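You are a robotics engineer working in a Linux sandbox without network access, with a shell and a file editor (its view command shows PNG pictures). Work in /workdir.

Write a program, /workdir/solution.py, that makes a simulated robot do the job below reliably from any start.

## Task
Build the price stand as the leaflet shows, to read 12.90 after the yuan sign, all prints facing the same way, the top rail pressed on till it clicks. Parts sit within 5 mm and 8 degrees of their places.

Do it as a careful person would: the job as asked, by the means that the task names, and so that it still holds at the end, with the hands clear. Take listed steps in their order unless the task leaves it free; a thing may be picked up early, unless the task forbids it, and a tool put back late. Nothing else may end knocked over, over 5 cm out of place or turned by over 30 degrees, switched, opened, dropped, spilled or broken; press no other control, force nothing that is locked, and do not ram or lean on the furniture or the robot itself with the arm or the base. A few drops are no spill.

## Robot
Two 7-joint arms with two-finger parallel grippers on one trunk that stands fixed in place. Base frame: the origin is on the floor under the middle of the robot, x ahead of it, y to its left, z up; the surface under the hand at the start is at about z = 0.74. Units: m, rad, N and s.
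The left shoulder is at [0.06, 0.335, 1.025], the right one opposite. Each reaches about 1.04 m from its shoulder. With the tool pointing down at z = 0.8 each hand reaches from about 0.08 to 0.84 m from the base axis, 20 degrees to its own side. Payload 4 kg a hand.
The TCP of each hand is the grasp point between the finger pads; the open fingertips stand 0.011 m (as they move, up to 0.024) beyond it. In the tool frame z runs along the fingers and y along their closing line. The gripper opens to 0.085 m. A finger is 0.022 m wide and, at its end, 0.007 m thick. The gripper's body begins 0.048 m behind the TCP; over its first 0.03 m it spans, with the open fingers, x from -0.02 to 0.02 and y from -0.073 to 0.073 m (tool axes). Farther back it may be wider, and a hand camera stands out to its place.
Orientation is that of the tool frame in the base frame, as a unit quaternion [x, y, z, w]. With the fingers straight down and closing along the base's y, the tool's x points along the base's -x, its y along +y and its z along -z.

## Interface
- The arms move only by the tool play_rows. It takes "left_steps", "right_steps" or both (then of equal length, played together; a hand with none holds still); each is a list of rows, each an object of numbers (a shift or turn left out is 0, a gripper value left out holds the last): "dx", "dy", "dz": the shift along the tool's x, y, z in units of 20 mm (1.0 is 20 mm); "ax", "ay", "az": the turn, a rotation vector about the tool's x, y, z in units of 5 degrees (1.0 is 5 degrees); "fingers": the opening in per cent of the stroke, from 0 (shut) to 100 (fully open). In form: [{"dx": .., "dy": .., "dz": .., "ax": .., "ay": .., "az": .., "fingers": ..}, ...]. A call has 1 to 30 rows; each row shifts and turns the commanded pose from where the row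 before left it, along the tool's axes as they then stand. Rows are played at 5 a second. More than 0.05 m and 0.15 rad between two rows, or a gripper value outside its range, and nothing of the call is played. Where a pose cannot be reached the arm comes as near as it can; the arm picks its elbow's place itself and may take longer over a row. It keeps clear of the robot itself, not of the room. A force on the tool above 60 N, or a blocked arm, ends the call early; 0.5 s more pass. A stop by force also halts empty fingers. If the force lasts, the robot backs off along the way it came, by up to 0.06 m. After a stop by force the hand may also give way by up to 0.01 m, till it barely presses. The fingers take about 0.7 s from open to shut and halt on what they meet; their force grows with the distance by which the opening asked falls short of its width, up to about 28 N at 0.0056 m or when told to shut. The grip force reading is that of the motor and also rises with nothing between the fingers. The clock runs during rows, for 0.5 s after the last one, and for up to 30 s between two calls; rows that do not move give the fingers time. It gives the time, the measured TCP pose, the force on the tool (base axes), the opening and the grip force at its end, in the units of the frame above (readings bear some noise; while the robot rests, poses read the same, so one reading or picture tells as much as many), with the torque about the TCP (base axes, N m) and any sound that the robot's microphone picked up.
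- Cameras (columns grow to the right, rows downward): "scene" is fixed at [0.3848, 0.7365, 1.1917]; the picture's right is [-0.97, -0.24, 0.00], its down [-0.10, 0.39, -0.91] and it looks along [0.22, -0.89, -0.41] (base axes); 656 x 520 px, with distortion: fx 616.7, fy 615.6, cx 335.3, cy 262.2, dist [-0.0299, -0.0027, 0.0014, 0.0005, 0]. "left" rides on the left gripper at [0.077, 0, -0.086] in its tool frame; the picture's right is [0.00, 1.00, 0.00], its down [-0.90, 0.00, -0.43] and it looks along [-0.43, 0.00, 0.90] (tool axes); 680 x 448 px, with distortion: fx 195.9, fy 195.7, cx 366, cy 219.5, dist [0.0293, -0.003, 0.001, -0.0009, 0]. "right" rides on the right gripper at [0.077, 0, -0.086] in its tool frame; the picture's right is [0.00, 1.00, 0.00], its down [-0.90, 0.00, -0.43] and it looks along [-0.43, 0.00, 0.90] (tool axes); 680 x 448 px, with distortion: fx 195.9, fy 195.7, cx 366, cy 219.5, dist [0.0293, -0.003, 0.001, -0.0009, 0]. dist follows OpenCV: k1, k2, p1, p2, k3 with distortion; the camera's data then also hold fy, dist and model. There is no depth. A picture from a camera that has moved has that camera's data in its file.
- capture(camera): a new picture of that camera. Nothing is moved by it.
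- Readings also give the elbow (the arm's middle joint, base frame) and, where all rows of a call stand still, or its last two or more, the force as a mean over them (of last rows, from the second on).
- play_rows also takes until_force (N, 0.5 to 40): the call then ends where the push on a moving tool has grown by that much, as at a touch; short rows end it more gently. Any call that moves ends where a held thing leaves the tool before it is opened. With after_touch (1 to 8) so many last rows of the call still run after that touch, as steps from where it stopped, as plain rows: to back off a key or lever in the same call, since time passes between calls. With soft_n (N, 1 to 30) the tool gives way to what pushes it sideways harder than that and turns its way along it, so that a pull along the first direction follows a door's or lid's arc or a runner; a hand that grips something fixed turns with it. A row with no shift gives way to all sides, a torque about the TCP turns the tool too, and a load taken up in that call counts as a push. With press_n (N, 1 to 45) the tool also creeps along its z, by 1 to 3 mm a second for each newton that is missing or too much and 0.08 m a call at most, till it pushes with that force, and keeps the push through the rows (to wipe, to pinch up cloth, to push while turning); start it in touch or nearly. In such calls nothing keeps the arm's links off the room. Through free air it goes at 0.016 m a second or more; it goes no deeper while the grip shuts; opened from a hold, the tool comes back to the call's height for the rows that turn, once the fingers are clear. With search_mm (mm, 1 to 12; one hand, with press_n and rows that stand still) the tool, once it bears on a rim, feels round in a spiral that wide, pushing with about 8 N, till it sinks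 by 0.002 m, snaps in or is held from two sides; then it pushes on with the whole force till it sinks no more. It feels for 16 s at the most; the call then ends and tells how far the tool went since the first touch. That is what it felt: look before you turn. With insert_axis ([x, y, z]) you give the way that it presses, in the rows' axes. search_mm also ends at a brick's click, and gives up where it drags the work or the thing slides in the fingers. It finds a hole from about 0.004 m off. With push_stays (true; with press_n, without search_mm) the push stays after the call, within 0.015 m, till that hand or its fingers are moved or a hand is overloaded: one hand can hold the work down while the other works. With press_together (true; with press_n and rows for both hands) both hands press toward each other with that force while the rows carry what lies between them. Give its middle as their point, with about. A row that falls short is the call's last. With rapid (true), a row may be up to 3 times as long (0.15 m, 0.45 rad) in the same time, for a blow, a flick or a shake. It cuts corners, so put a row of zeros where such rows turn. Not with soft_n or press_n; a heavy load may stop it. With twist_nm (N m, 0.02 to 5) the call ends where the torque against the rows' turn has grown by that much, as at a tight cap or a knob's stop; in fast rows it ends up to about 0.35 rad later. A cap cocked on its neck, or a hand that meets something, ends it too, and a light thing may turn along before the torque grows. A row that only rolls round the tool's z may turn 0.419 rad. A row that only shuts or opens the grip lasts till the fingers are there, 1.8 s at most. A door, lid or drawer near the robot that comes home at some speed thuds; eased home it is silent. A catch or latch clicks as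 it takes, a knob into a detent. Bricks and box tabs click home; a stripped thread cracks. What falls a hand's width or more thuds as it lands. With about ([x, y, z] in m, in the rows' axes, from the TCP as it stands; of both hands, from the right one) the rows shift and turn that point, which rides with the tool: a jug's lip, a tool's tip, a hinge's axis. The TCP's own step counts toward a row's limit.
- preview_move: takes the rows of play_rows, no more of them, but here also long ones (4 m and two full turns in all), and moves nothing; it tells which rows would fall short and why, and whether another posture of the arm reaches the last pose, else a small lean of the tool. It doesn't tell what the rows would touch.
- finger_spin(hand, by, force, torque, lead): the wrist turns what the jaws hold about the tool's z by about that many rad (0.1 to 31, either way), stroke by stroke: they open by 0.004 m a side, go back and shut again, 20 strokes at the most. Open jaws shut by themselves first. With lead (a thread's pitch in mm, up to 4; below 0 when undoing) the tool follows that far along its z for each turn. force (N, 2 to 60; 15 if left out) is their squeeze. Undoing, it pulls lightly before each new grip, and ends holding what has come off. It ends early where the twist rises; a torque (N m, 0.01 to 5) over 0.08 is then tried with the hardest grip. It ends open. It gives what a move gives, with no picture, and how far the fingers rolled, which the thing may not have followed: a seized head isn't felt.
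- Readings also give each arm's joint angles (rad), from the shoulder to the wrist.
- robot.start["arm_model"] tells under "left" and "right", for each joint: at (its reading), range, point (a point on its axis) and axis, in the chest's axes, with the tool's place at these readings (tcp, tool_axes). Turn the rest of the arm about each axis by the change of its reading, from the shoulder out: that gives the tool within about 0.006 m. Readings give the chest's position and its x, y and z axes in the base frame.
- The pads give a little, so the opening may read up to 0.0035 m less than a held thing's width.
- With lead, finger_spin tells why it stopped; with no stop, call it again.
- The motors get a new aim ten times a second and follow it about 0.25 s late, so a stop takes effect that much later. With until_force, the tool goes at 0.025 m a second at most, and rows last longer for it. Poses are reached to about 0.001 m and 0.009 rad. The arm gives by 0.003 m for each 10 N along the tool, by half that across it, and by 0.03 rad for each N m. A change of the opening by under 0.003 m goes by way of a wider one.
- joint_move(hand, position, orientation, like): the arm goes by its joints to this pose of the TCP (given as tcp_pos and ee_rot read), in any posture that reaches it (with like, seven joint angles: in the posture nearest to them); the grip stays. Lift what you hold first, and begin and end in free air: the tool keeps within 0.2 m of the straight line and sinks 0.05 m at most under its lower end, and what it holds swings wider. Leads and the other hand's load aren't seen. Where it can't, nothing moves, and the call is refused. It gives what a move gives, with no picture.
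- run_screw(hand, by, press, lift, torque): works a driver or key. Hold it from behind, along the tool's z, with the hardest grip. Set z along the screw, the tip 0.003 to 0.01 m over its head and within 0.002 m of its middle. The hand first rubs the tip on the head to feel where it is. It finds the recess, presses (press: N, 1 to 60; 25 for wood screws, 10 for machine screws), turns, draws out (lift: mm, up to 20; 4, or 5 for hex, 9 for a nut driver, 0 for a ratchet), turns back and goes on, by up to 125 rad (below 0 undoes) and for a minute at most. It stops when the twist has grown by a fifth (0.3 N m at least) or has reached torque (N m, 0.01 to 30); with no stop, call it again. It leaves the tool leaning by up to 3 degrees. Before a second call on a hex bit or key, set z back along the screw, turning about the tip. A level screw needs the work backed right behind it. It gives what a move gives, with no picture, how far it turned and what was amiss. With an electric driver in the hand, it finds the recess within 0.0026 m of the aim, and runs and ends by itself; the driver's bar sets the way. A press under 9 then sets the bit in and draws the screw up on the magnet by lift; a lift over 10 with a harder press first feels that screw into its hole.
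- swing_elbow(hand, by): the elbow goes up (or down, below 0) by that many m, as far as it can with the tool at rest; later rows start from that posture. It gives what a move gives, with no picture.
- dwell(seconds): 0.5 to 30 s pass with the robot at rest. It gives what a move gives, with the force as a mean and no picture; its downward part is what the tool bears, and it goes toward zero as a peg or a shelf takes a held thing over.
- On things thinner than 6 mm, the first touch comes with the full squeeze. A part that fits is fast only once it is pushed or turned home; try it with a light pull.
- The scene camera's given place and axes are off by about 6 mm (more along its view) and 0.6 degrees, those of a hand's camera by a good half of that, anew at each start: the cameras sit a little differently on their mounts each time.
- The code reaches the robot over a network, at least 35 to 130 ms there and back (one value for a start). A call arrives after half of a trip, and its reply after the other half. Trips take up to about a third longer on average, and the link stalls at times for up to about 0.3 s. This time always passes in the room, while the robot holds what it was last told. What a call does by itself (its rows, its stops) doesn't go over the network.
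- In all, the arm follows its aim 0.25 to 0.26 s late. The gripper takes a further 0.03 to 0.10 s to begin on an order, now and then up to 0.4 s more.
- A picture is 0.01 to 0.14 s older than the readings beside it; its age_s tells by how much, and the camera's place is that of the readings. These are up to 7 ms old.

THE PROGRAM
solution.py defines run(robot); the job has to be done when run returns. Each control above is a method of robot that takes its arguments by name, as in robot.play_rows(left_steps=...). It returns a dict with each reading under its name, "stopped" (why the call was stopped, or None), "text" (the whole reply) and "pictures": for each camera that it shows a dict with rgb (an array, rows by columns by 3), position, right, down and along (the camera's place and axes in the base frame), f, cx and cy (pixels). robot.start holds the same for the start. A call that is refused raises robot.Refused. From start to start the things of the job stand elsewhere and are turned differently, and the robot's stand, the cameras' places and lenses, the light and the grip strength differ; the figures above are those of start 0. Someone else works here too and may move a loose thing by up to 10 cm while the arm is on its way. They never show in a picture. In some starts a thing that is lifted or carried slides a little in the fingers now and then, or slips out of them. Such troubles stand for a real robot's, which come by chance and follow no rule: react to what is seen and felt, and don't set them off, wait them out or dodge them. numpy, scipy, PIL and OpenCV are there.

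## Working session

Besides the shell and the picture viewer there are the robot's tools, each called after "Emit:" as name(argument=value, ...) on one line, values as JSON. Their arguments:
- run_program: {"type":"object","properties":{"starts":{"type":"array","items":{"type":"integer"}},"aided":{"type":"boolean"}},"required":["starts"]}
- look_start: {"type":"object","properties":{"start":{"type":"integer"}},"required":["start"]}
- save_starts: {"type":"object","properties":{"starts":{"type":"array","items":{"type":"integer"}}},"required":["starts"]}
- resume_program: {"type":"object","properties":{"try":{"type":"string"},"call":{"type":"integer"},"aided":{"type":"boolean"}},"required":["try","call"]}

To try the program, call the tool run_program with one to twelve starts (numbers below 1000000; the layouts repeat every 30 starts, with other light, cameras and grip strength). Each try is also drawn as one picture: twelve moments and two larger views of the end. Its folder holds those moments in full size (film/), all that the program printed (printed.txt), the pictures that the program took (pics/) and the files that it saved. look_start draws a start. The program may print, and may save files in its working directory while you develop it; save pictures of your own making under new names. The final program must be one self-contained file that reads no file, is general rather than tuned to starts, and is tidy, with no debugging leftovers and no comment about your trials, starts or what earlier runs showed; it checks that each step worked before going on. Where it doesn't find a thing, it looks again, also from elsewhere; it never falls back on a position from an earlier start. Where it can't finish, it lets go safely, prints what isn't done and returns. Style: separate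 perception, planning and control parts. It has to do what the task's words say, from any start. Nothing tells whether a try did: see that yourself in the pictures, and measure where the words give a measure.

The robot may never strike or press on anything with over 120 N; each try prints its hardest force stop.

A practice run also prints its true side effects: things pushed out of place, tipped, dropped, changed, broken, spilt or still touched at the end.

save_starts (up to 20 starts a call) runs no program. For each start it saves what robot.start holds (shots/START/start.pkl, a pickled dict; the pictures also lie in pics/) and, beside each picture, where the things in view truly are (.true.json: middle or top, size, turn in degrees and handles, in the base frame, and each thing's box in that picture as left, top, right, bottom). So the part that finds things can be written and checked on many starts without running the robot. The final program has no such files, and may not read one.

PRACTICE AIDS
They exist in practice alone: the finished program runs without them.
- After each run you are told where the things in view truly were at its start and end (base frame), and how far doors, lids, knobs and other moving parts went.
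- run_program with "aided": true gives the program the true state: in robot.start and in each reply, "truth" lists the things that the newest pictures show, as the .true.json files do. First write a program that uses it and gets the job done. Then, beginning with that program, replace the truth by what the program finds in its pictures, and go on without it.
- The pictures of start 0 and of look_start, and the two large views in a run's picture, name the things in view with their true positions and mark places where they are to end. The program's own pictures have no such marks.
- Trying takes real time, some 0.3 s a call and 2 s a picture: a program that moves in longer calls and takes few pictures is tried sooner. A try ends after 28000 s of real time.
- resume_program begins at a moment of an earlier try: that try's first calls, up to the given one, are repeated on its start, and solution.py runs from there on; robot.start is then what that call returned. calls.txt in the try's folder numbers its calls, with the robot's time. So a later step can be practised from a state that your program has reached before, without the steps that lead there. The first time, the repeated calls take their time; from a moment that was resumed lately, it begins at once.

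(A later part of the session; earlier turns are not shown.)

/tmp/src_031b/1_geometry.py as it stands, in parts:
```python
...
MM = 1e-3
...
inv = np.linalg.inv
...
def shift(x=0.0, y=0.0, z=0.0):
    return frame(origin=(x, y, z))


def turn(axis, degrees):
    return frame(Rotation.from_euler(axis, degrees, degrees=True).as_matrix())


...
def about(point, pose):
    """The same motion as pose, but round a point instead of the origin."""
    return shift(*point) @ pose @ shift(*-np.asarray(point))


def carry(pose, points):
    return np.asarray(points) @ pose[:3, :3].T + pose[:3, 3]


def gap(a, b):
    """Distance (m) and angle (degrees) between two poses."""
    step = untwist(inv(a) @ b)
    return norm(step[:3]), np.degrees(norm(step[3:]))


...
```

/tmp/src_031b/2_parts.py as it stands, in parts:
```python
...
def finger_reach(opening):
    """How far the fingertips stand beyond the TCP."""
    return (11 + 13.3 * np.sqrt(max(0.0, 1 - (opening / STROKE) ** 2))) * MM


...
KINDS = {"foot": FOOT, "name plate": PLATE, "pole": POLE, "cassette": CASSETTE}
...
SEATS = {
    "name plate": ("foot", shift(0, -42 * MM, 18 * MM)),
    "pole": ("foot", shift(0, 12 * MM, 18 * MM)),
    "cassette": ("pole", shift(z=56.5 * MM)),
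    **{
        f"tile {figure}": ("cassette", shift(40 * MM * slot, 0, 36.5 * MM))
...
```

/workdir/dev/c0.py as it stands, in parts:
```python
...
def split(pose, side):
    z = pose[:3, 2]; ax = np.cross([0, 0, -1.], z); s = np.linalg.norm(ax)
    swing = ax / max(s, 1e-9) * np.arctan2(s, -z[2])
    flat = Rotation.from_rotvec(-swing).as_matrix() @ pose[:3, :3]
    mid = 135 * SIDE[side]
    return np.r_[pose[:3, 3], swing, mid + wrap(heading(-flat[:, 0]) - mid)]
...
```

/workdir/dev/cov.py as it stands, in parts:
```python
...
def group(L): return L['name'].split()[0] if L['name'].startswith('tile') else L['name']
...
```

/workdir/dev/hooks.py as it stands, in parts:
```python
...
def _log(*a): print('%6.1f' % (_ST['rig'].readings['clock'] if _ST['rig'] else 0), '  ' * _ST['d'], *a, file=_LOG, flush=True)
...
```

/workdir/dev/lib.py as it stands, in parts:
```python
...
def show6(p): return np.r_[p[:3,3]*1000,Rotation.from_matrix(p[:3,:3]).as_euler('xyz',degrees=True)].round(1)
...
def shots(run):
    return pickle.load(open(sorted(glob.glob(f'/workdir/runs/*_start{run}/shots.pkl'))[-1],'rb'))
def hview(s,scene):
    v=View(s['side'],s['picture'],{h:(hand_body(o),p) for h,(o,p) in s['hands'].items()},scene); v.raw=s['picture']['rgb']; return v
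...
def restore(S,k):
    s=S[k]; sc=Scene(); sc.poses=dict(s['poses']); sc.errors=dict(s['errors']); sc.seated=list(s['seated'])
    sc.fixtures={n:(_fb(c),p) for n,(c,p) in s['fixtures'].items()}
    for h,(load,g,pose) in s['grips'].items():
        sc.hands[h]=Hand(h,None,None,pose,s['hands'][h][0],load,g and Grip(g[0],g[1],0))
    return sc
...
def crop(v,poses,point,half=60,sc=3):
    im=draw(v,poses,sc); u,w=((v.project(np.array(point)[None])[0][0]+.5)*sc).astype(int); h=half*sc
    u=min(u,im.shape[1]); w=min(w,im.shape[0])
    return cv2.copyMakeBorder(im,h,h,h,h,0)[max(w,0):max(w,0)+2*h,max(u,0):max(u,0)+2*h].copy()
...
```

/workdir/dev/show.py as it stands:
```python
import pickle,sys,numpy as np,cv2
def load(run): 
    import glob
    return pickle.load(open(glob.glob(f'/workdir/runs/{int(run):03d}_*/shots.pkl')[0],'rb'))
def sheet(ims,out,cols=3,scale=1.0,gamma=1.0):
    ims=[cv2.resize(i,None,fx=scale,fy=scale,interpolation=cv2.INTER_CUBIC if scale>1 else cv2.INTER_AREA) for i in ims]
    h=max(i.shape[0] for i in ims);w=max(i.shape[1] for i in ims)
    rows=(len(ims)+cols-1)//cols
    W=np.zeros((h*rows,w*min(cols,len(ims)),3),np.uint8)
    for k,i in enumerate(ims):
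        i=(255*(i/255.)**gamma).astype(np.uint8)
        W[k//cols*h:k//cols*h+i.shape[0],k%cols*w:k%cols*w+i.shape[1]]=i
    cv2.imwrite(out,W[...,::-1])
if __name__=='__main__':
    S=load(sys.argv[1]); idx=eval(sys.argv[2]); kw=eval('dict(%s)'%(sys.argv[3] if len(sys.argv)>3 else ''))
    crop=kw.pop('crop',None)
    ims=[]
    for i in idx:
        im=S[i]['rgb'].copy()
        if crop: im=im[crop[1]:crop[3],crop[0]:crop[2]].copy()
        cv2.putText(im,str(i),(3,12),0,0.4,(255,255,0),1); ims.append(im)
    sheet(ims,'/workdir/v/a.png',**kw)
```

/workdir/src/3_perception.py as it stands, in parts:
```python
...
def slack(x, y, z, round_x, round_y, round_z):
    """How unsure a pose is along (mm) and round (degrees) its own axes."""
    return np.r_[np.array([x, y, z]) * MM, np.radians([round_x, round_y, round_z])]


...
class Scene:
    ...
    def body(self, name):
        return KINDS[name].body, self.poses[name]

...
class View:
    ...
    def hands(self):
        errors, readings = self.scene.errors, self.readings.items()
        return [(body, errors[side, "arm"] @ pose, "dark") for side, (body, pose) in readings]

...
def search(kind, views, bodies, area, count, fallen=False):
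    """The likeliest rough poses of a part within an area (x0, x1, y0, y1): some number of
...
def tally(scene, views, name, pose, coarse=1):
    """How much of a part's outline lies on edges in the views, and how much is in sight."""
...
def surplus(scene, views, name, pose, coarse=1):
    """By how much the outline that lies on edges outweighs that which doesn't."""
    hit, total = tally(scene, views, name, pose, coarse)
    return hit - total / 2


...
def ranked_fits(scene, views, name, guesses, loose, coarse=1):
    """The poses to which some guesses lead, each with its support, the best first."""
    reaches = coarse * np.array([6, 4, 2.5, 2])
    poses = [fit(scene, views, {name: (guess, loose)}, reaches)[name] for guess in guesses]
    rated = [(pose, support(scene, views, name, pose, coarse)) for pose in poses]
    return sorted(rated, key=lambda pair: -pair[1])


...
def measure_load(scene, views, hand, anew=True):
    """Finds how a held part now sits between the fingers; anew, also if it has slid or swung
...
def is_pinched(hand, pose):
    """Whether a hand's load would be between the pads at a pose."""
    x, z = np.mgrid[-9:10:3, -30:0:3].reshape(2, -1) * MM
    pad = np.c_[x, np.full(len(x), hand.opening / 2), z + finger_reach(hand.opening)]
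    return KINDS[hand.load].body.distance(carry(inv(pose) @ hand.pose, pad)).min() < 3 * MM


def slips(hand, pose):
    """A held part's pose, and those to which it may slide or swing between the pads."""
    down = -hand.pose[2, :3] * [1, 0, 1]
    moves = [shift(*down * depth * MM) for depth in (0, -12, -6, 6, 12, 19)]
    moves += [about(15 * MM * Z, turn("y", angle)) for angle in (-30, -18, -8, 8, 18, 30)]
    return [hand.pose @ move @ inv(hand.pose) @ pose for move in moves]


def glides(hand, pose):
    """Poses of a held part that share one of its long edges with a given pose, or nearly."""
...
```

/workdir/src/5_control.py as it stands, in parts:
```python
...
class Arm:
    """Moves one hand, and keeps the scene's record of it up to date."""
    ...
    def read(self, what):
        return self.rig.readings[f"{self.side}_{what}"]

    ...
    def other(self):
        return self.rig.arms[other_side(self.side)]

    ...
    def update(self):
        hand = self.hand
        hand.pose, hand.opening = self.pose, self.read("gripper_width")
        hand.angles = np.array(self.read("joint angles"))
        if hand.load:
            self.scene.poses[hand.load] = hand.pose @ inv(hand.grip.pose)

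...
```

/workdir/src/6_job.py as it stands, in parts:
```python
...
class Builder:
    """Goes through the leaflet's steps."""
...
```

```bash
cd /workdir && cat dev/bias.py; cat dev/drop.py; cat dev/hooks.py | sed -n 1,200p | cut -c1-220
```

```text
# ---------------- development only: a short build, with the rail lined up off its seat ----------------
_lu3 = Builder.line_up
def _lu4(self, arm):
    twin = _lu3(self, arm); name = arm.hand.load
    if name == 'top rail' and not _ST.get('biased'):
        _ST['biased'] = 1; k = int(self.rig.robot.start['pictures']['left']['rgb'][::7, ::7].sum()) % 4
        b = (2.8, -2.8, 3.3, -3.3)[k] * MM; _log('BIAS', b)
        d = shift(*self.scene.seat(name)[:3, 0] * b); self.scene.poses['cassette'] = d @ self.scene.poses['cassette']
        arm.settle(over_seat(self.scene, arm.hand, twin, 5 * MM))
    return twin
Builder.line_up = _lu4
_c0 = Rig.call
def _c1(self, control, **k):
    try: return _c0(self, control, **k)
    finally:
        if 'press_n' in k and _ST.get('biased'):
            s = 'left' if 'left_steps' in k else 'right'; _log('torque', (self.scene.seat('top rail')[:3, :3].T @ self.readings[s + '_wrist_torque']).round(2))
Rig.call = _c1
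def _short(self):
    for arm in self.arms.values(): arm.home()
    self.scout.find_everything()
    for name in ("foot", "pole", "cassette", "tile yuan", "tile 0"): self.do_step(name)
    self.rig.heard_click = False; self.do_step('top rail')
Builder.build = _short

# ---------------- development only: lets go of parts in transit, to exercise the recovery ----------------
_DROPS = {n: 1 for n in SEATS}; _D = {'rng': None, 'on': False}
_lu = Builder.line_up
def _lu2(self, arm):
    if _D['rng'] is None: _D['rng'] = np.random.default_rng(int(abs(self.rig.robot.start['left_wrist_force'][0]) * 10 + self.rig.robot.start['pictures']['left']['rgb'][::7, ::7].sum()))
    if 'picked' not in _D:
        _D['picked'] = [list(SEATS)[k] for k in _D['rng'].choice(10, 4, replace=False, p=np.array([3, 2, 2, 1.5, 1.5, 1.5, 1.5, 1.5, 2, 3]) / 19.5)]
        for n in SEATS: _DROPS[n] = int(n in _D['picked'])
    self.scout.watch_seat(arm.other, arm.hand.load); _D['on'] = arm if _DROPS[arm.hand.load] else False
    try: return _lu(self, arm)
    finally: _D['on'] = False
Builder.line_up = _lu2
_fo = Arm.follow
def _fo2(self, poses, *a, **k):
    if _D['on'] is self and len(poses) > 2:
        _D['on'] = False; n = self.hand.load; _DROPS[n] -= 1; cut = _D['rng'].integers(1, len(poses)); _log('DROP', n, cut, len(poses), _p(poses[cut]))
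        _fo(self, poses[:cut], *a, **k)
        st = untwist(inv(self.pose) @ poses[cut]) / ROW_UNITS / 3; row = dict(zip(ROW_KEYS, st.tolist()))
        w = self.hand.grip.width; self.hand.load = None; self.scene.forget(n); _D['miss'] = n if _D['rng'].random() < _FORCE_DRAG else None
        self.play([{**row, 'fingers': min(100, 100 * (w + .012) / STROKE)}, row, row]); self.set_fingers(0)
        raise Setback(f'the {n} left the fingers')
    return _fo(self, poses, *a, **k)
Arm.follow = _fo2

_FORCE_DRAG = 0.1
_fp = Builder.fit_part
def _fp2(self, name):
    if _D.get('miss') == name: _D['miss'] = None; self.misses[name] += [EYE] * 3
    return _fp(self, name)
Builder.fit_part = _fp2


# ---------------- development logging (not in the final file) ----------------
import warnings; warnings.simplefilter('ignore', UserWarning)
import pickle, time, traceback, copy
np.set_printoptions(suppress=True, linewidth=200, precision=4)
_LOG = open('log.txt', 'w'); _SHOTS = []; _ST = {'d': 0, 'rig': None, 'truth': {}}
_TRUE = {'price stand foot':'foot','square pole':'pole','figure cassette':'cassette','yuan sign tile':'tile yuan','figure one tile':'tile 1','figure two tile':'tile 2','figure nine tile':'tile 9','figure nought tile':'ti
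def _log(*a): print('%6.1f' % (_ST['rig'].readings['clock'] if _ST['rig'] else 0), '  ' * _ST['d'], *a, file=_LOG, flush=True)
def _p(p): return '(%.1f %.1f %.1f|%.1f %.1f %.1f)' % tuple(np.r_[p[:3, 3] * 1000, Rotation.from_matrix(p[:3, :3]).as_euler('xyz', degrees=True)])
def _s(a):
    if isinstance(a, np.ndarray): return _p(a) if a.shape == (4, 4) else str(a.round(3)) if a.size < 7 else 'arr'
    if isinstance(a, Arm): return a.side
    if isinstance(a, Grasp): return 'grasp(%s w%.0f o%.0f %s)' % (a.side, a.grip.width * 1000, a.opening * 1000, _p(a.grip.pose))
    if isinstance(a, (float, np.floating)): return '%.3f' % a
    if isinstance(a, (str, int, bool, np.bool_)): return str(a)
    if isinstance(a, tuple): return ' '.join(map(_s, a))
    return ''
def _terr(n):
    t = _ST['truth'].get(n); sc = _ST['rig'].scene
    if t is None or n not in sc.poses: return ''
    return 'ERR %s %.1f' % (((carry(sc.poses[n], KINDS[n].body.middle) - t['centre']) * 1000).round(1), (heading(sc.poses[n][:3, 0]) - t["yaw"] + 180) % 360 - 180)
def _wrap(cls, name):
    f = getattr(cls, name)
    def g(self, *a, **k):
        _log(name, getattr(self, 'side', ''), *map(_s, a)); _ST['d'] += 1
        try: return f(self, *a, **k)
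        except Setback as e:
            if not hasattr(e, 'told'): e.told = 1; _log('SETBACK', e)
            raise
        finally: _ST['d'] -= 1
    setattr(cls, name, g)
for _n in 'take_hold drag set_down hand_over insert tamp do_step stand_down'.split(): _wrap(Builder, _n)
for _n in 'find_again study show survey'.split(): _wrap(Scout, _n)
for _n in 'close_on free_itself'.split(): _wrap(Arm, _n)
_call = Rig.call
def _c(self, control, **k):
    _ST['rig'] = self
    try: return _call(self, control, **k)
    finally:
        r = self.readings; extra = [l.replace("tool went since the first touch", "went")[:130] for l in r['text'].split('\n') if l and not l.startswith(('hardest', 'stops so', 'left_', 'right_', 'chest', 'clock')) and 'c
        side = k.get('hand') or ('left' if 'left_steps' in k else 'right'); o = {a: b for a, b in k.items() if a in ('press_n', 'until_force', 'search_mm')}
        if extra or o or control == 'swing_elbow' or k.get(side + '_steps') == [{'fingers': 0.0}]: _log('.', control[:5], side, o, (self.arms[side].pose[:3, 3] * 1000).round(1), r[side + '_gripper_width'], r[side + '_wri
Rig.call = _c
_look = Rig.look
def _l(self, *arms):
    cap = self.robot.capture; got = []
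    class R:
        def __getattr__(s, n): return getattr(rob, n)
        def capture(s, **k):
            r = cap(**k); got.append(r); return r
    rob = self.robot; self.robot = R()
    try: V = _look(self, *arms)
    finally: self.robot = rob
    _ST['truth'] = {}
    for v, r in zip(V, got):
        T = {_TRUE.get(t['name']): t for t in r.get('truth') or []}; _ST['truth'].update(T)
        pic = dict(r['pictures'][v.side]); v.index = len(_SHOTS)
        _SHOTS.append(dict(side=v.side, picture=pic, hands={s: (self.arms[s].hand.opening, p) for s, (b, p) in v.readings.items()}, truth=T, poses=dict(self.scene.poses), errors=dict(self.scene.errors), seated=list(self.
    return V
Rig.look = _l
_go = Arm.go
def _g(self, goal, opening=None):
    try: ok = _go(self, goal, opening)
    except Setback: _log('go FAILED', self.side, _p(goal), 'at', _p(self.pose), self.read('joint angles')); raise
    _log('go' if ok else 'NO WAY', self.side, (coordinates(goal) * [1000, 1000, 1000, 57.3, 57.3, 57.3]).round(), *(['j67', np.degrees(self.read('joint angles')[5:]).round(), 'ey', self.read('elbow')[1]] if ok else []))
    return ok
Arm.go = _g
_bf = best_fit; _last = []
def best_fit(scene, views, name, guesses, loose):
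    r = _bf(scene, views, name, guesses, loose); _last[:] = [r]; return r
_cf = Scout.confirm
def _f(self, views, name, loose, **k):
    old = self.scene.poses[name]
    try: _cf(self, views, name, loose, **k)
    finally: _log('confirm', name, [v.index for v in views], 'sup %.2f' % _last[0][1], 'moved', _p(inv(old) @ _last[0][0]), _terr(name))
Scout.confirm = _f
_cs = Scout.check_seat
def _f2(self, views, name):
    try: _cs(self, views, name)
    finally: _log('check_seat', name, [v.index for v in views], 'sup %.2f' % _last[0][1], *(['off seat', _p(inv(self.scene.nearest_seat(name, self.scene.poses[name])) @ self.scene.poses[name]), self.scene.seating(name), 
Scout.check_seat = _f2
_in = Scout.inspect
def _i(self):
    r = _in(self); sc = self.scene
    _log('inspect', r, len(_SHOTS), *['%s %s' % (n[-4:], (carry(inv(sc.seat(n)), sc.aligned(n, sc.poses[n])[:3, 3]) * 1000).round(0)) for n in SEATS]); return r
Scout.inspect = _i
_ml = measure_load
def measure_load(scene, views, hand, **k):
    old = hand.grip.pose; r = _ml(scene, views, hand, **k)
    _log('load', hand.load, [v.index for v in views], 'sup %.2f' % r, 'slid', _p(old @ inv(hand.grip.pose)), _terr(hand.load), 'off seat', _p(inv(scene.nearest_seat(hand.load, scene.poses[hand.load])) @ scene.poses[hand.
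    return r
_rw = right_way_round
def right_way_round(scene, views, name, pose, *a, **k):
    r = _rw(scene, views, name, pose, *a, **k); _log('way round', name, [v.index for v in views][-4:], _p(r[0]), 'lead %.1f' % r[1], 'sup %.2f' % support(scene, views, name, r[0])); return r
_ts = take_stock
def take_stock(scene, views):
    r = _ts(scene, views); _ST['truth'] = {n: t for s in _SHOTS for n, t in s['truth'].items()}
    _log('stock', r, *[_p(e) for e in scene.errors.values()])
    for n, p in scene.poses.items(): _log('   ', n, _p(p), '%.2f' % support(scene, views, n, p), _terr(n))
    return r
_run = run
def run(robot):
    try: _run(robot)
    except Exception: _log(traceback.format_exc()); print(traceback.format_exc()[-400:])
    finally: pickle.dump(_SHOTS, open('shots.pkl', 'wb'))
```

```bash
cd /workdir && cat > dev/slide.py <<'E'

# ---------------- development only: grips parts shallower than believed, as after a slide ----------------
_SL = {'rng': None, 'done': set(), 'nominal': None}
_co = Arm.close_on
def _co2(self, name, grasp):
    if _SL['rng'] is None: _SL['rng'] = np.random.default_rng(int(self.rig.robot.start['pictures']['left']['rgb'][::7, ::7].sum()))
    r = _SL['rng']; _SL['nominal'] = None
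    if name in SEATS and name not in _SL['done'] and grasp.grip.seats and not self.other.hand.load and r.random() < 0.8:
        tip = carry(grasp.grip.pose, finger_reach(grasp.grip.width) * Z)[2]
        top = {'cassette': .0785, 'top rail': .0115 if tip < .01 else .024}.get(name, KINDS[name].body.high[2])
        dz = min(r.uniform(0.4, 1.0) * (top - tip), top - tip - 0.0045); dx = r.uniform(-3, 3) * MM; a = r.normal(0, 4) if name != 'top rail' else r.normal(0, 1.5)
        _log('SLIDE', name, round(dz * 1000, 1), round(dx * 1000, 1), round(a, 1)); _SL['nominal'] = grasp.grip
        pose = shift(z=dz) @ grasp.grip.pose @ about(finger_reach(grasp.grip.width) * Z, turn('y', a)) @ shift(x=dx)
        grasp = replace(grasp, grip=replace(grasp.grip, pose=pose))
    _SL['done'].add(name)
    return _co(self, name, grasp)
Arm.close_on = _co2
_pu = Builder.pick_up
def _pu2(self, name):
    arm = _pu(self, name)
    if _SL['nominal'] is not None: arm.hand.grip = _SL['nominal']; arm.update()
    return arm
Builder.pick_up = _pu2
E
grep -n "class Grasp" -B2 -A16 src/4_planning.py; sh dev/build.sh dev/slide.py
```

```text
336-
337-@dataclass
338:class Grasp:
339-    side: str
340-    twin: np.ndarray
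341-    grip: Grip
342-    opening: float
343-    approach: float = APPROACH
344-
345-    def tool(self, part):
346-        return part @ self.twin @ self.grip.pose
347-
348-
349-def free_approach(body, tool, others):
350-    """From how far back a hand that comes down from above can go in to a pose; None if it
351-    can't get there."""
352-    if carry(tool, body.corners)[..., 2].min() < TABLE - 1.5 * MM:
353-        return None
354-    for back in np.arange(1.5, 130, 13) * MM:
```

Emit:
run_program(starts=[421,424,428,433,436,447], aided=false)

```text
start 421: the program ran to its end; ended at 559 s after 345 calls; force stops 0; side effects: none; picture: runs/032_start421/film.png
truly, at the start (base frame, m): price stand foot middle [0.625, 0.008, 0.766], turned -11.0 degrees; square pole middle [0.555, 0.17, 0.788], turned -90.0 degrees; figure cassette middle [0.74, 0.26, 0.796], turned -90.0 degrees; yuan sign tile middle [0.55, -0.26, 0.777], turned -90.0 degrees; figure one tile middle [0.7, -0.14, 0.777], turned -90.0 degrees; figure two tile middle [0.625, -0.2, 0.777], turned -90.0 degrees; figure nine tile middle [0.55, -0.14, 0.777], turned -90.0 degrees; figure nought tile middle [0.625, -0.14, 0.777], turned -90.0 degrees; sale star middle [0.701, -0.245, 0.784], turned -90.0 degrees; name plate middle [0.555, 0.29, 0.764], turned -90.0 degrees; top rail middle [0.633, 0.303, 0.758], turned -73.0 degrees; figure five tile middle [0.55, -0.2, 0.777], turned -90.0 degrees; figure seven tile middle [0.625, -0.26, 0.777], turned -90.0 degrees; cup price ticket middle [0.645, 0.46, 0.767], turned -180.0 degrees; shelf divider middle [0.665, 0.505, 0.791], turned 0.0 degrees; shelf divider middle [0.665, 0.55, 0.791], turned 0.0 degrees
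truly, at the end (base frame, m): price stand foot middle [0.454, 0.009, 0.766], turned -10.0 degrees; square pole middle [0.456, 0.021, 0.8], turned -101.0 degrees; figure cassette middle [0.456, 0.021, 0.864], turned -12.0 degrees; yuan sign tile middle [0.378, 0.037, 0.882], turned -12.0 degrees; figure one tile middle [0.417, 0.029, 0.882], turned -12.0 degrees; figure two tile middle [0.456, 0.02, 0.882], turned -12.0 degrees; figure nine tile middle [0.495, 0.013, 0.882], turned -12.0 degrees; figure nought tile middle [0.534, 0.005, 0.882], turned -12.0 degrees; sale star middle [0.456, 0.023, 0.956], turned -12.0 degrees; name plate middle [0.445, -0.033, 0.776], turned -11.0 degrees; top rail middle [0.456, 0.021, 0.918], turned 168.0 degrees; figure five tile middle [0.55, -0.2, 0.777], turned -90.0 degrees; figure seven tile middle [0.625, -0.26, 0.777], turned -90.0 degrees; cup price ticket middle [0.645, 0.46, 0.767], turned -180.0 degrees; shelf divider middle [0.665, 0.505, 0.791], turned 0.0 degrees; shelf divider middle [0.665, 0.55, 0.791], turned 0.0 degrees
The price stand is built.

start 424: the program ran to its end; ended at 698 s after 408 calls; force stops 0; side effects: none; picture: runs/032_start424/film.png
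truly, at the start (base frame, m): price stand foot middle [0.623, 0.017, 0.766], turned -86.0 degrees; square pole middle [0.555, 0.17, 0.788], turned -90.0 degrees; figure cassette middle [0.74, 0.26, 0.796], turned -90.0 degrees; yuan sign tile middle [0.55, -0.26, 0.777], turned -90.0 degrees; figure one tile middle [0.7, -0.14, 0.777], turned -90.0 degrees; figure two tile middle [0.625, -0.2, 0.777], turned -90.0 degrees; figure nine tile middle [0.55, -0.14, 0.777], turned -90.0 degrees; figure nought tile middle [0.625, -0.14, 0.777], turned -90.0 degrees; sale star middle [0.701, -0.245, 0.784], turned -90.0 degrees; name plate middle [0.555, 0.29, 0.764], turned -90.0 degrees; top rail middle [0.446, 0.035, 0.752], turned -104.0 degrees; figure five tile middle [0.55, -0.2, 0.777], turned -90.0 degrees; figure seven tile middle [0.625, -0.26, 0.777], turned -90.0 degrees; cup price ticket middle [0.645, 0.46, 0.767], turned -180.0 degrees; shelf divider middle [0.665, 0.505, 0.791], turned 0.0 degrees; shelf divider middle [0.665, 0.55, 0.791], turned 0.0 degrees
truly, at the end (base frame, m): price stand foot middle [0.442, 0.019, 0.766], turned -86.0 degrees; square pole middle [0.454, 0.02, 0.8], turned -86.0 degrees; figure cassette middle [0.454, 0.02, 0.864], turned -87.0 degrees; yuan sign tile middle [0.45, 0.1, 0.882], turned -87.0 degrees; figure one tile middle [0.452, 0.06, 0.882], turned -87.0 degrees; figure two tile middle [0.455, 0.02, 0.882], turned -87.0 degrees; figure nine tile middle [0.457, -0.02, 0.882], turned -87.0 degrees; figure nought tile middle [0.459, -0.06, 0.882], turned -87.0 degrees; sale star middle [0.457, 0.02, 0.956], turned -87.0 degrees; name plate middle [0.4, 0.017, 0.776], turned -86.0 degrees; top rail middle [0.454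, 0.02, 0.918], turned -87.0 degrees; figure five tile middle [0.55, -0.2, 0.777], turned -90.0 degrees; figure seven tile middle [0.625, -0.26, 0.777], turned -90.0 degrees; cup price ticket middle [0.645, 0.46, 0.767], turned -180.0 degrees; shelf divider middle [0.665, 0.505, 0.791], turned 0.0 degrees; shelf divider middle [0.665, 0.55, 0.791], turned 0.0 degrees
The price stand is built.

start 428: the program ran to its end; ended at 586 s after 366 calls; force stops 0; side effects: none; picture: runs/032_start428/film.png
truly, at the start (base frame, m): price stand foot middle [0.525, 0.021, 0.766], turned -74.0 degrees; square pole middle [0.605, 0.17, 0.788], turned -90.0 degrees; figure cassette middle [0.79, 0.26, 0.796], turned -90.0 degrees; yuan sign tile middle [0.6, -0.26, 0.777], turned -90.0 degrees; figure one tile middle [0.75, -0.14, 0.777], turned -90.0 degrees; figure two tile middle [0.675, -0.2, 0.777], turned -90.0 degrees; figure nine tile middle [0.6, -0.14, 0.777], turned -90.0 degrees; figure nought tile middle [0.675, -0.14, 0.777], turned -90.0 degrees; sale star middle [0.751, -0.245, 0.784], turned -90.0 degrees; name plate middle [0.605, 0.29, 0.764], turned -90.0 degrees; top rail middle [0.503, 0.34, 0.752], turned 82.0 degrees; figure five tile middle [0.6, -0.2, 0.777], turned -90.0 degrees; figure seven tile middle [0.675, -0.26, 0.777], turned -90.0 degrees; cup price ticket middle [0.695, 0.46, 0.767], turned -180.0 degrees; shelf divider middle [0.715, 0.505, 0.791], turned 0.0 degrees
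truly, at the end (base frame, m): price stand foot middle [0.459, 0.025, 0.766], turned -76.0 degrees; square pole middle [0.47, 0.027, 0.8], turned -77.0 degrees; figure cassette middle [0.47, 0.027, 0.864], turned -78.0 degrees; yuan sign tile middle [0.453, 0.106, 0.882], turned -78.0 degrees; figure one tile middle [0.462, 0.067, 0.882], turned -78.0 degrees; figure two tile middle [0.47, 0.028, 0.882], turned -78.0 degrees; figure nine tile middle [0.479, -0.011, 0.882], turned -78.0 degrees; figure nought tile middle [0.487, -0.051, 0.882], turned -78.0 degrees; sale star middle [0.473, 0.028, 0.956], turned -78.0 degrees; name plate middle [0.417, 0.014, 0.776], turned -76.0 degrees; top rail middle [0.47, 0.027, 0.918], turned 102.0 degrees; figure five tile middle [0.6, -0.2, 0.777], turned -90.0 degrees; figure seven tile middle [0.675, -0.26, 0.777], turned -90.0 degrees; cup price ticket middle [0.695, 0.46, 0.767], turned -180.0 degrees; green paper cup middle [0.605, 0.627, 0.765], turned -105.0 degrees; shelf divider middle [0.715, 0.505, 0.791], turned 0.0 degrees
The price stand is built.

start 433: the program ran to its end; ended at 627 s after 378 calls; force stops 0; side effects: none; picture: runs/032_start433/film.png
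truly, at the start (base frame, m): price stand foot middle [0.524, 0.03, 0.766], turned -102.0 degrees; square pole middle [0.555, 0.17, 0.788], turned -90.0 degrees; figure cassette middle [0.74, 0.26, 0.796], turned -90.0 degrees; yuan sign tile middle [0.55, -0.26, 0.777], turned -90.0 degrees; figure one tile middle [0.7, -0.14, 0.777], turned -90.0 degrees; figure two tile middle [0.625, -0.2, 0.777], turned -90.0 degrees; figure nine tile middle [0.55, -0.14, 0.777], turned -90.0 degrees; figure nought tile middle [0.625, -0.14, 0.777], turned -90.0 degrees; sale star middle [0.701, -0.245, 0.784], turned -90.0 degrees; name plate middle [0.555, 0.29, 0.764], turned -90.0 degrees; top rail middle [0.652, 0.041, 0.755], turned -76.0 degrees; figure five tile middle [0.55, -0.2, 0.777], turned -90.0 degrees; figure seven tile middle [0.625, -0.26, 0.777], turned -90.0 degrees
truly, at the end (base frame, m): price stand foot middle [0.442, 0.021, 0.766], turned -102.0 degrees; square pole middle [0.454, 0.019, 0.8], turned 78.0 degrees; figure cassette middle [0.454, 0.019, 0.864], turned -102.0 degrees; yuan sign tile middle [0.471, 0.097, 0.882], turned -102.0 degrees; figure one tile middle [0.463, 0.059, 0.882], turned -102.0 degrees; figure two tile middle [0.454, 0.02, 0.882], turned -102.0 degrees; figure nine tile middle [0.446, -0.02, 0.882], turned -102.0 degrees; figure nought tile middle [0.437, -0.059, 0.882], turned -102.0 degrees; sale star middle [0.454, 0.019, 0.956], turned -102.0 degrees; name plate middle [0.4, 0.03, 0.776], turned -102.0 degrees; top rail middle [0.454, 0.019, 0.918], turned -102.0 degrees; figure five tile middle [0.55, -0.2, 0.777], turned -90.0 degrees; figure seven tile middle [0.625, -0.26, 0.777], turned -90.0 degrees;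 cup price ticket middle [0.645, 0.46, 0.767], turned -180.0 degrees; shelf divider middle [0.665, 0.505, 0.791], turned 0.0 degrees; shelf divider middle [0.665, 0.55, 0.791], turned 0.0 degrees
The price stand is built.

start 436: the program ran to its end; ended at 766 s after 479 calls; force stops 0; side effects: none; picture: runs/032_start436/film.png
truly, at the start (base frame, m): price stand foot middle [0.588, 0.022, 0.766], turned -4.0 degrees; square pole middle [0.555, 0.17, 0.788], turned -90.0 degrees; figure cassette middle [0.74, 0.26, 0.796], turned -90.0 degrees; yuan sign tile middle [0.55, -0.26, 0.777], turned -90.0 degrees; figure one tile middle [0.7, -0.14, 0.777], turned -90.0 degrees; figure two tile middle [0.625, -0.2, 0.777], turned -90.0 degrees; figure nine tile middle [0.55, -0.14, 0.777], turned -90.0 degrees; figure nought tile middle [0.625, -0.14, 0.777], turned -90.0 degrees; sale star middle [0.701, -0.245, 0.784], turned -90.0 degrees; name plate middle [0.555, 0.29, 0.764], turned -90.0 degrees; top rail middle [0.645, 0.26, 0.758], turned -90.0 degrees; figure five tile middle [0.55, -0.2, 0.777], turned -90.0 degrees; figure seven tile middle [0.625, -0.26, 0.777], turned -90.0 degrees; cup price ticket middle [0.645, 0.46, 0.767], turned -180.0 degrees; shelf divider middle [0.665, 0.505, 0.791], turned 0.0 degrees
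truly, at the end (base frame, m): price stand foot middle [0.451, 0.009, 0.766], turned -4.0 degrees; square pole middle [0.452, 0.021, 0.8], turned -4.0 degrees; figure cassette middle [0.452, 0.021, 0.864], turned -5.0 degrees; sale star middle [0.452, 0.021, 0.956], turned -5.0 degrees; name plate middle [0.448, -0.036, 0.776], turned -4.0 degrees; top rail middle [0.452, 0.021, 0.918], turned 175.0 degrees; figure five tile middle [0.55, -0.2, 0.777], turned -90.0 degrees; figure seven tile middle [0.625, -0.26, 0.777], turned -90.0 degrees; cup price ticket middle [0.645, 0.46, 0.767], turned -180.0 degrees; shelf divider middle [0.665, 0.505, 0.791], turned 0.0 degrees; shelf divider middle [0.665, 0.55, 0.791], turned 0.0 degrees
The price stand is built.

start 447: the program ran to its end; ended at 656 s after 395 calls; force stops 0; side effects: none; picture: runs/032_start447/film.png
truly, at the start (base frame, m): price stand foot middle [0.669, -0.012, 0.766], turned 0.0 degrees; square pole middle [0.605, 0.12, 0.788], turned -90.0 degrees; figure cassette middle [0.79, 0.21, 0.796], turned -90.0 degrees; yuan sign tile middle [0.6, -0.31, 0.777], turned -90.0 degrees; figure one tile middle [0.75, -0.19, 0.777], turned -90.0 degrees; figure two tile middle [0.675, -0.25, 0.777], turned -90.0 degrees; figure nine tile middle [0.6, -0.19, 0.777], turned -90.0 degrees; figure nought tile middle [0.675, -0.19, 0.777], turned -90.0 degrees; sale star middle [0.751, -0.295, 0.784], turned -90.0 degrees; name plate middle [0.605, 0.24, 0.764], turned -90.0 degrees; top rail middle [0.735, 0.243, 0.758], turned 95.0 degrees; figure five tile middle [0.6, -0.25, 0.777], turned -90.0 degrees; figure seven tile middle [0.675, -0.31, 0.777], turned -90.0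 degrees; cup price ticket middle [0.695, 0.41, 0.767], turned -180.0 degrees; shelf divider middle [0.715, 0.455, 0.791], turned 0.0 degrees; shelf divider middle [0.715, 0.5, 0.791], turned 0.0 degrees
truly, at the end (base frame, m): price stand foot middle [0.479, -0.037, 0.766], turned 0.0 degrees; square pole middle [0.479, -0.025, 0.8], turned 0.0 degrees; figure cassette middle [0.48, -0.025, 0.864], turned 0.0 degrees; yuan sign tile middle [0.4, -0.025, 0.882], turned 0.0 degrees; figure one tile middle [0.44, -0.025, 0.882], turned 0.0 degrees; figure two tile middle [0.479, -0.024, 0.882], turned 0.0 degrees; figure nine tile middle [0.519, -0.025, 0.882], turned 1.0 degrees; figure nought tile middle [0.56, -0.024, 0.882], turned 0.0 degrees; sale star middle [0.48, -0.023, 0.956], turned 0.0 degrees; name plate middle [0.479, -0.079, 0.776], turned 0.0 degrees; top rail middle [0.48, -0.025, 0.918], turned 0.0 degrees; figure five tile middle [0.6, -0.25, 0.777], turned -90.0 degrees; figure seven tile middle [0.675, -0.31, 0.777], turned -90.0 degrees; green paper cup middle [0.605, 0.577, 0.765], turned -105.0 degrees; cup price ticket middle [0.695, 0.41, 0.767], turned -180.0 degrees; shelf divider middle [0.715, 0.455, 0.791], turned 0.0 degrees
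The price stand is built.
```

```bash
cd /workdir && for d in runs/032_start*; do echo "== $d"; grep -h "SLIDE\|SETBACK\|tamp \|thud\| load " $d/log.txt | awk '/SLIDE/{print;f=1;next} /SETBACK|tamp |thud/{print;f=1;next} / load /{if(f){print;f=0}}' | sed 's/  */ /g; s/off seat.*//; s/\[[0-9, ]*\]//' | cut -d' ' -f2- | cut -c1-90 | tr '\n' ';' | sed 's/;[0-9.]* /;/g' | cut -c1-1500; echo; done
```

```text
== runs/032_start421
121.7 SLIDE name plate 13.0 -2.8 1.4;load name plate  sup 0.86 slid (2.4 -0.0 -14.3|-0.2 1.8 -0.1) ;SLIDE pole 20.9 -1.7 -2.6;load pole  sup 0.78 slid (-5.9 -0.0 -19.1|-0.0 2.9 -0.2) ;SLIDE cassette 15.5 0.2 3.9;load cassette  sup 0.81 slid (-4.5 -0.6 -17.7|0.4 4.2 0.2) ;SLIDE tile yuan 9.3 2.1 -0.7;load tile yuan  sup 0.81 slid (-2.0 -0.0 -7.1|0.3 -0.7 -0.1) ;SLIDE tile 1 12.5 2.0 -0.7;load tile 1  sup 0.84 slid (3.5 0.4 -11.1|-0.6 0.6 -0.7) ;SLIDE tile 2 8.9 1.7 3.4;load tile 2  sup 0.84 slid (-3.8 -0.1 -7.6|0.6 3.9 -0.2) ;SLIDE tile 9 12.4 -1.9 2.2;load tile 9  sup 0.85 slid (3.0 -0.1 -11.3|0.8 1.7 0.1) ;SLIDE tile 0 9.8 0.4 -4.8;load tile 0  sup 0.82 slid (5.7 -0.4 -9.7|0.4 -4.5 -0.5) ;SLIDE star 27.7 2.4 2.1;load star  sup 0.82 slid (-4.1 0.3 -27.0|-0.7 1.8 0.3) ;

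== runs/032_start424
75.5 SLIDE top rail 4.1 2.2 -1.4;SLIDE name plate 9.7 -1.1 -0.1;load name plate  sup 0.70 slid (2.5 -0.3 -9.7|0.1 -0.1 -0.3) ;SLIDE pole 25.3 -1.3 -1.1;load pole  sup 0.47 slid (-2.2 -0.5 30.7|0.4 -0.7 0.1) ;SETBACK the left hand met something;load pole  sup 0.49 slid (0.7 0.0 0.3|-0.3 -1.8 -0.1) ;SETBACK the pole left the fingers;load pole  sup 0.73 slid (-0.1 0.8 0.1|0.6 -0.5 0.0) ;SLIDE cassette 23.8 0.6 -0.6;load cassette  sup 0.43 slid (-1.3 -0.4 -22.8|0.6 -0.4 -0.5) ;SLIDE tile yuan 12.5 0.6 5.0;load tile yuan  sup 0.85 slid (6.0 -0.4 -10.2|-0.1 -5.3 0.3) ;SLIDE tile 1 12.5 -1.2 -1.9;load tile 1  sup 0.85 slid (-2.9 0.0 -9.5|-0.4 1.5 -0.3) ;SLIDE tile 2 9.6 1.6 3.1;load tile 2  sup 0.83 slid (5.2 0.2 -7.2|-0.2 -2.7 -0.3) ;SLIDE tile 0 7.6 2.2 2.8;load tile 0  sup 0.85 slid (5.0 -0.0 -6.4|-0.4 -2.9 -0.2) ;SLIDE star 27.7 1.4 4.2;load star  sup 0.71 slid (8.9 0.3 -27.3|-0.1 -4.6 1.1) ;SETBACK the star didn't go in;load star  sup 0.86 slid (-1.6 0.1 0.8|-0.9 0.2 -0.3) ;

== runs/032_start428
76.9 SETBACK the foot isn't where it was;SLIDE name plate 8.4 -2.3 0.9;load name plate  sup 0.89 slid (-0.1 -0.3 -6.9|0.0 0.5 -0.1) ;SLIDE cassette 32.0 2.1 -1.8;load cassette  sup 0.79 slid (0.8 18.3 -27.7|15.1 -0.1 -0.0) ;SETBACK the cassette has shifted in the fingers;load cassette  sup 0.81 slid (0.0 1.7 -0.2|1.3 0.0 0.0) ;SLIDE tile 9 8.8 -0.3 2.7;load tile 9  sup 0.86 slid (1.0 0.1 -6.6|-0.3 -2.8 -0.2) ;SLIDE tile 0 12.5 2.5 -1.0;load tile 0  sup 0.85 slid (0.9 0.2 -11.1|-0.1 0.6 -0.3) ;SLIDE top rail 5.0 2.2 1.1;load top rail  sup 0.72 slid (-0.9 0.4 -5.4|-0.5 -1.3 0.2) ;SLIDE star 27.7 1.9 2.0;load star  sup 0.76 slid (6.4 0.1 -26.5|0.2 -2.4 1.3) ;SETBACK the star didn't go in;load star  sup 0.81 slid (-0.0 -0.2 0.4|0.3 0.4 -0.0) ;

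== runs/032_start433
151.2 SLIDE pole 30.5 1.7 -0.1;SETBACK the pole left the fingers;load pole  sup 0.79 slid (0.1 -2.5 0.9|1.8 0.1 0.0) ;SLIDE cassette 28.0 2.9 2.8;load cassette  sup 0.41 slid (6.2 0.1 -27.6|0.3 -3.0 -0.4) ;SETBACK the cassette didn't go in;load cassette  sup 0.76 slid (0.3 1.2 -0.0|0.9 -0.1 -0.0) ;SLIDE tile yuan 8.8 -0.3 2.0;load tile yuan  sup 0.82 slid (1.7 0.6 -6.6|-0.3 -1.6 -0.0) ;SLIDE tile 1 8.1 -1.7 -1.1;load tile 1  sup 0.87 slid (-1.3 0.1 -6.8|-0.5 0.8 0.1) ;SLIDE tile 2 10.5 -0.6 2.1;load tile 2  sup 0.86 slid (3.0 -0.2 -8.3|-0.8 -2.6 -0.0) ;SLIDE tile 0 12.5 -0.5 1.1;load tile 0  sup 0.86 slid (2.0 0.0 -11.2|-0.6 -2.2 -0.0) ;

== runs/032_start436
134.8 SLIDE name plate 16.5 1.9 2.0;load name plate  sup 0.90 slid (-4.0 -0.3 -17.4|0.0 2.2 -0.2) ;SLIDE pole 30.5 1.3 5.4;SETBACK the pole left the fingers;load pole  sup 0.56 slid (-0.0 2.1 0.6|0.9 0.6 -0.4) ;SLIDE cassette 15.2 -0.3 -5.7;load cassette  sup 0.84 slid (5.3 -0.1 -13.9|0.3 -5.7 0.2) ;SLIDE tile yuan 12.5 -0.9 7.4;load tile yuan  sup 0.83 slid (-6.1 -0.3 -10.8|0.7 7.4 -0.6) ;SETBACK the tile yuan has shifted in the fingers;load tile yuan  sup 0.83 slid (-0.4 0.1 0.4|-0.1 0.1 0.3) ;SLIDE tile 1 12.5 2.8 3.1;load tile 1  sup 0.87 slid (-4.8 -0.2 -10.6|0.7 3.1 0.2) ;SLIDE tile 2 8.9 3.0 3.6;load tile 2  sup 0.88 slid (-3.4 -0.2 -8.3|0.7 3.7 -0.2) ;SLIDE tile 9 11.1 -1.4 -6.9;load tile 9  sup 0.80 slid (7.8 -0.3 -8.3|0.5 -6.0 -0.8) ;SLIDE top rail 4.7 -2.3 0.1;load top rail  sup 0.82 slid (2.4 -0.8 -5.7|0.4 -0.0 0.1) ;

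== runs/032_start447
129.4 SLIDE name plate 11.0 -1.9 0.3;load name plate  sup 0.90 slid (1.8 -0.2 -11.4|-0.0 0.0 -0.0) ;SLIDE pole 24.9 0.2 4.4;load pole  sup 0.47 slid (-0.8 -0.3 39.9|0.1 -0.5 0.3) ;SETBACK the left hand met something;load pole  sup 0.46 slid (-1.5 0.2 9.3|-0.1 0.0 -0.1) ;SETBACK the pole left the fingers;load pole  sup 0.71 slid (-0.2 -4.8 -1.0|-1.2 -0.1 0.0) ;SLIDE cassette 16.8 1.1 -1.8;load cassette  sup 0.77 slid (0.3 0.1 -16.3|0.7 -0.2 -0.1) ;SLIDE tile 1 12.5 1.4 -4.6;load tile 1  sup 0.85 slid (2.8 -0.2 -10.3|-0.7 -4.6 0.3) ;SLIDE tile 9 9.0 1.7 -1.7;load tile 9  sup 0.87 slid (1.2 0.0 -8.9|0.2 -2.0 -0.9) ;SLIDE top rail 5.0 -2.1 -0.1;load top rail  sup 0.83 slid (2.3 -0.3 -3.7|-0.0 -0.4 -0.1) ;SLIDE star 16.7 0.8 2.9;load star  sup 0.87 slid (-2.3 0.1 -16.2|-0.2 2.9 0.2) ;
```

```bash
cd /workdir && grep -h -A12 "SLIDE pole" runs/032_start424/log.txt runs/032_start447/log.txt | grep "load\|SLIDE\| go " | cut -c1-170; cat > /tmp/a.py <<'E'
exec(open('/workdir/dev/lib.py').read())
import re
ims=[]
for st in (424,447):
    S=shots(st); ks=[int(x) for x in re.search(r'load pole \[([\d, ]+)\]',open(f'/workdir/runs/032_start{st}/log.txt').read()).group(1).split(',')]
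    sc=restore(S,ks[1]); V=[hview(S[k],sc) for k in ks]; hand=[h for h in sc.hands.values() if h.load][0]; exp=hand.pose@inv(hand.grip.pose)
    loose = (slack(2, 0.3, 3, 0.5, 1.5, 0.7).reshape(2, 3) @ abs(hand.grip.pose[:3, :3]).T).ravel()
    F=ranked_fits(sc,V,'pole',glides(hand,exp)+slips(hand,exp),loose); F.sort(key=lambda e:-surplus(sc,V,'pole',e[0]))
    seen=[]
    for p,s in F:
        if all(gap(p,q)[0]>.003 for q in seen) and len(seen)<5: seen.append(p); print(round(s,2),show6(inv(exp)@p),[np.round(tally(sc,[v],'pole',p),1) for v in V],is_pinched(hand,p))
    measure_load(sc,V,hand); p=sc.poses['pole']; print('got',show6(inv(exp)@p))
    for q in (p,seen[0]):
      for v in V: ims.append(cv2.resize(crop(v,{'pole':q},carry(exp,[0,0,.02]),80,4),(400,400),interpolation=cv2.INTER_AREA))
sheet(ims,'/workdir/v/a.png',4,1)
E
python3 /tmp/a.py
```

```text
 177.2      SLIDE pole 25.3 -1.3 -1.1
 188.6      go left [ 453.   22.  892.   -0.   -1. -176.] j67 [ 57. -41.] ey 0.1776
 188.6      load pole [23, 24] sup 0.47 slid (-2.2 -0.5 30.7|0.4 -0.7 0.1)  off seat (-3.3 -3.6 89.9|-0.9 -0.6 0.3)
 202.3      go left [ 450.   21.  861.    0.   -1. -176.] j67 [ 52. -42.] ey 0.1671
 161.2      SLIDE pole 24.9 0.2 4.4
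 171.1      go left [479. -23. 890.  -0.  -1. 180.] j67 [ 60. -41.] ey 0.1588
 171.1      load pole [22, 23] sup 0.47 slid (-0.8 -0.3 39.9|0.1 -0.5 0.3)  off seat (-1.5 -3.4 94.3|-0.8 0.1 0.1)
 183.1      go left [479. -24. 851.  -0.  -1. 180.] j67 [ 55. -41.] ey 0.1506
0.46 [-2.1 -0.3 30.3  0.5 -0.5  0.1] [array([24.4, 47.4]), array([18.4, 37.7])] True
0.45 [ 0.2 -0.2 34.2 -0.3 -5.3  0.1] [array([26. , 48.1]), array([16.1, 37.7])] True
0.44 [-1.4 -0.2  9.8  0.4 -1.   0.1] [array([26.6, 54.6]), array([17.1, 36.9])] True
0.44 [-7.2 -0.1 29.9 -0.5  3.8  0.1] [array([24.9, 56.4]), array([20.6, 39.4])] True
0.42 [ 1.6 -0.2 10.6  0.5 -4.   0.1] [array([27., 53.]), array([13.7, 35.1])] True
got [-2.2 -0.5 30.6  0.4 -0.6  0.1]
0.53 [-0.7  0.  28.7 -0.4 -3.9 -0. ] [array([31. , 54.7]), array([14.7, 23.2])] True
0.46 [ 0.7 -0.1  9.2  0.4 -4.2  0.1] [array([28.8, 62.6]), array([19.1, 34.1])] True
0.43 [-1.9 -0.1 20.6  0.1  3.6  0.1] [array([15.3, 41.5]), array([15. , 21.3])] True
0.44 [-0.8 -0.1  6.3  0.2 -0.5  0.2] [array([22.4, 53.1]), array([17.4, 29.2])] True
0.43 [-1.5 -0.1 -7.5  0.1  0.7  0.2] [array([16.3, 48.3]), array([22.8, 34.8])] True
got [-0.8 -0.3 39.9  0.1 -0.5  0.3]
```

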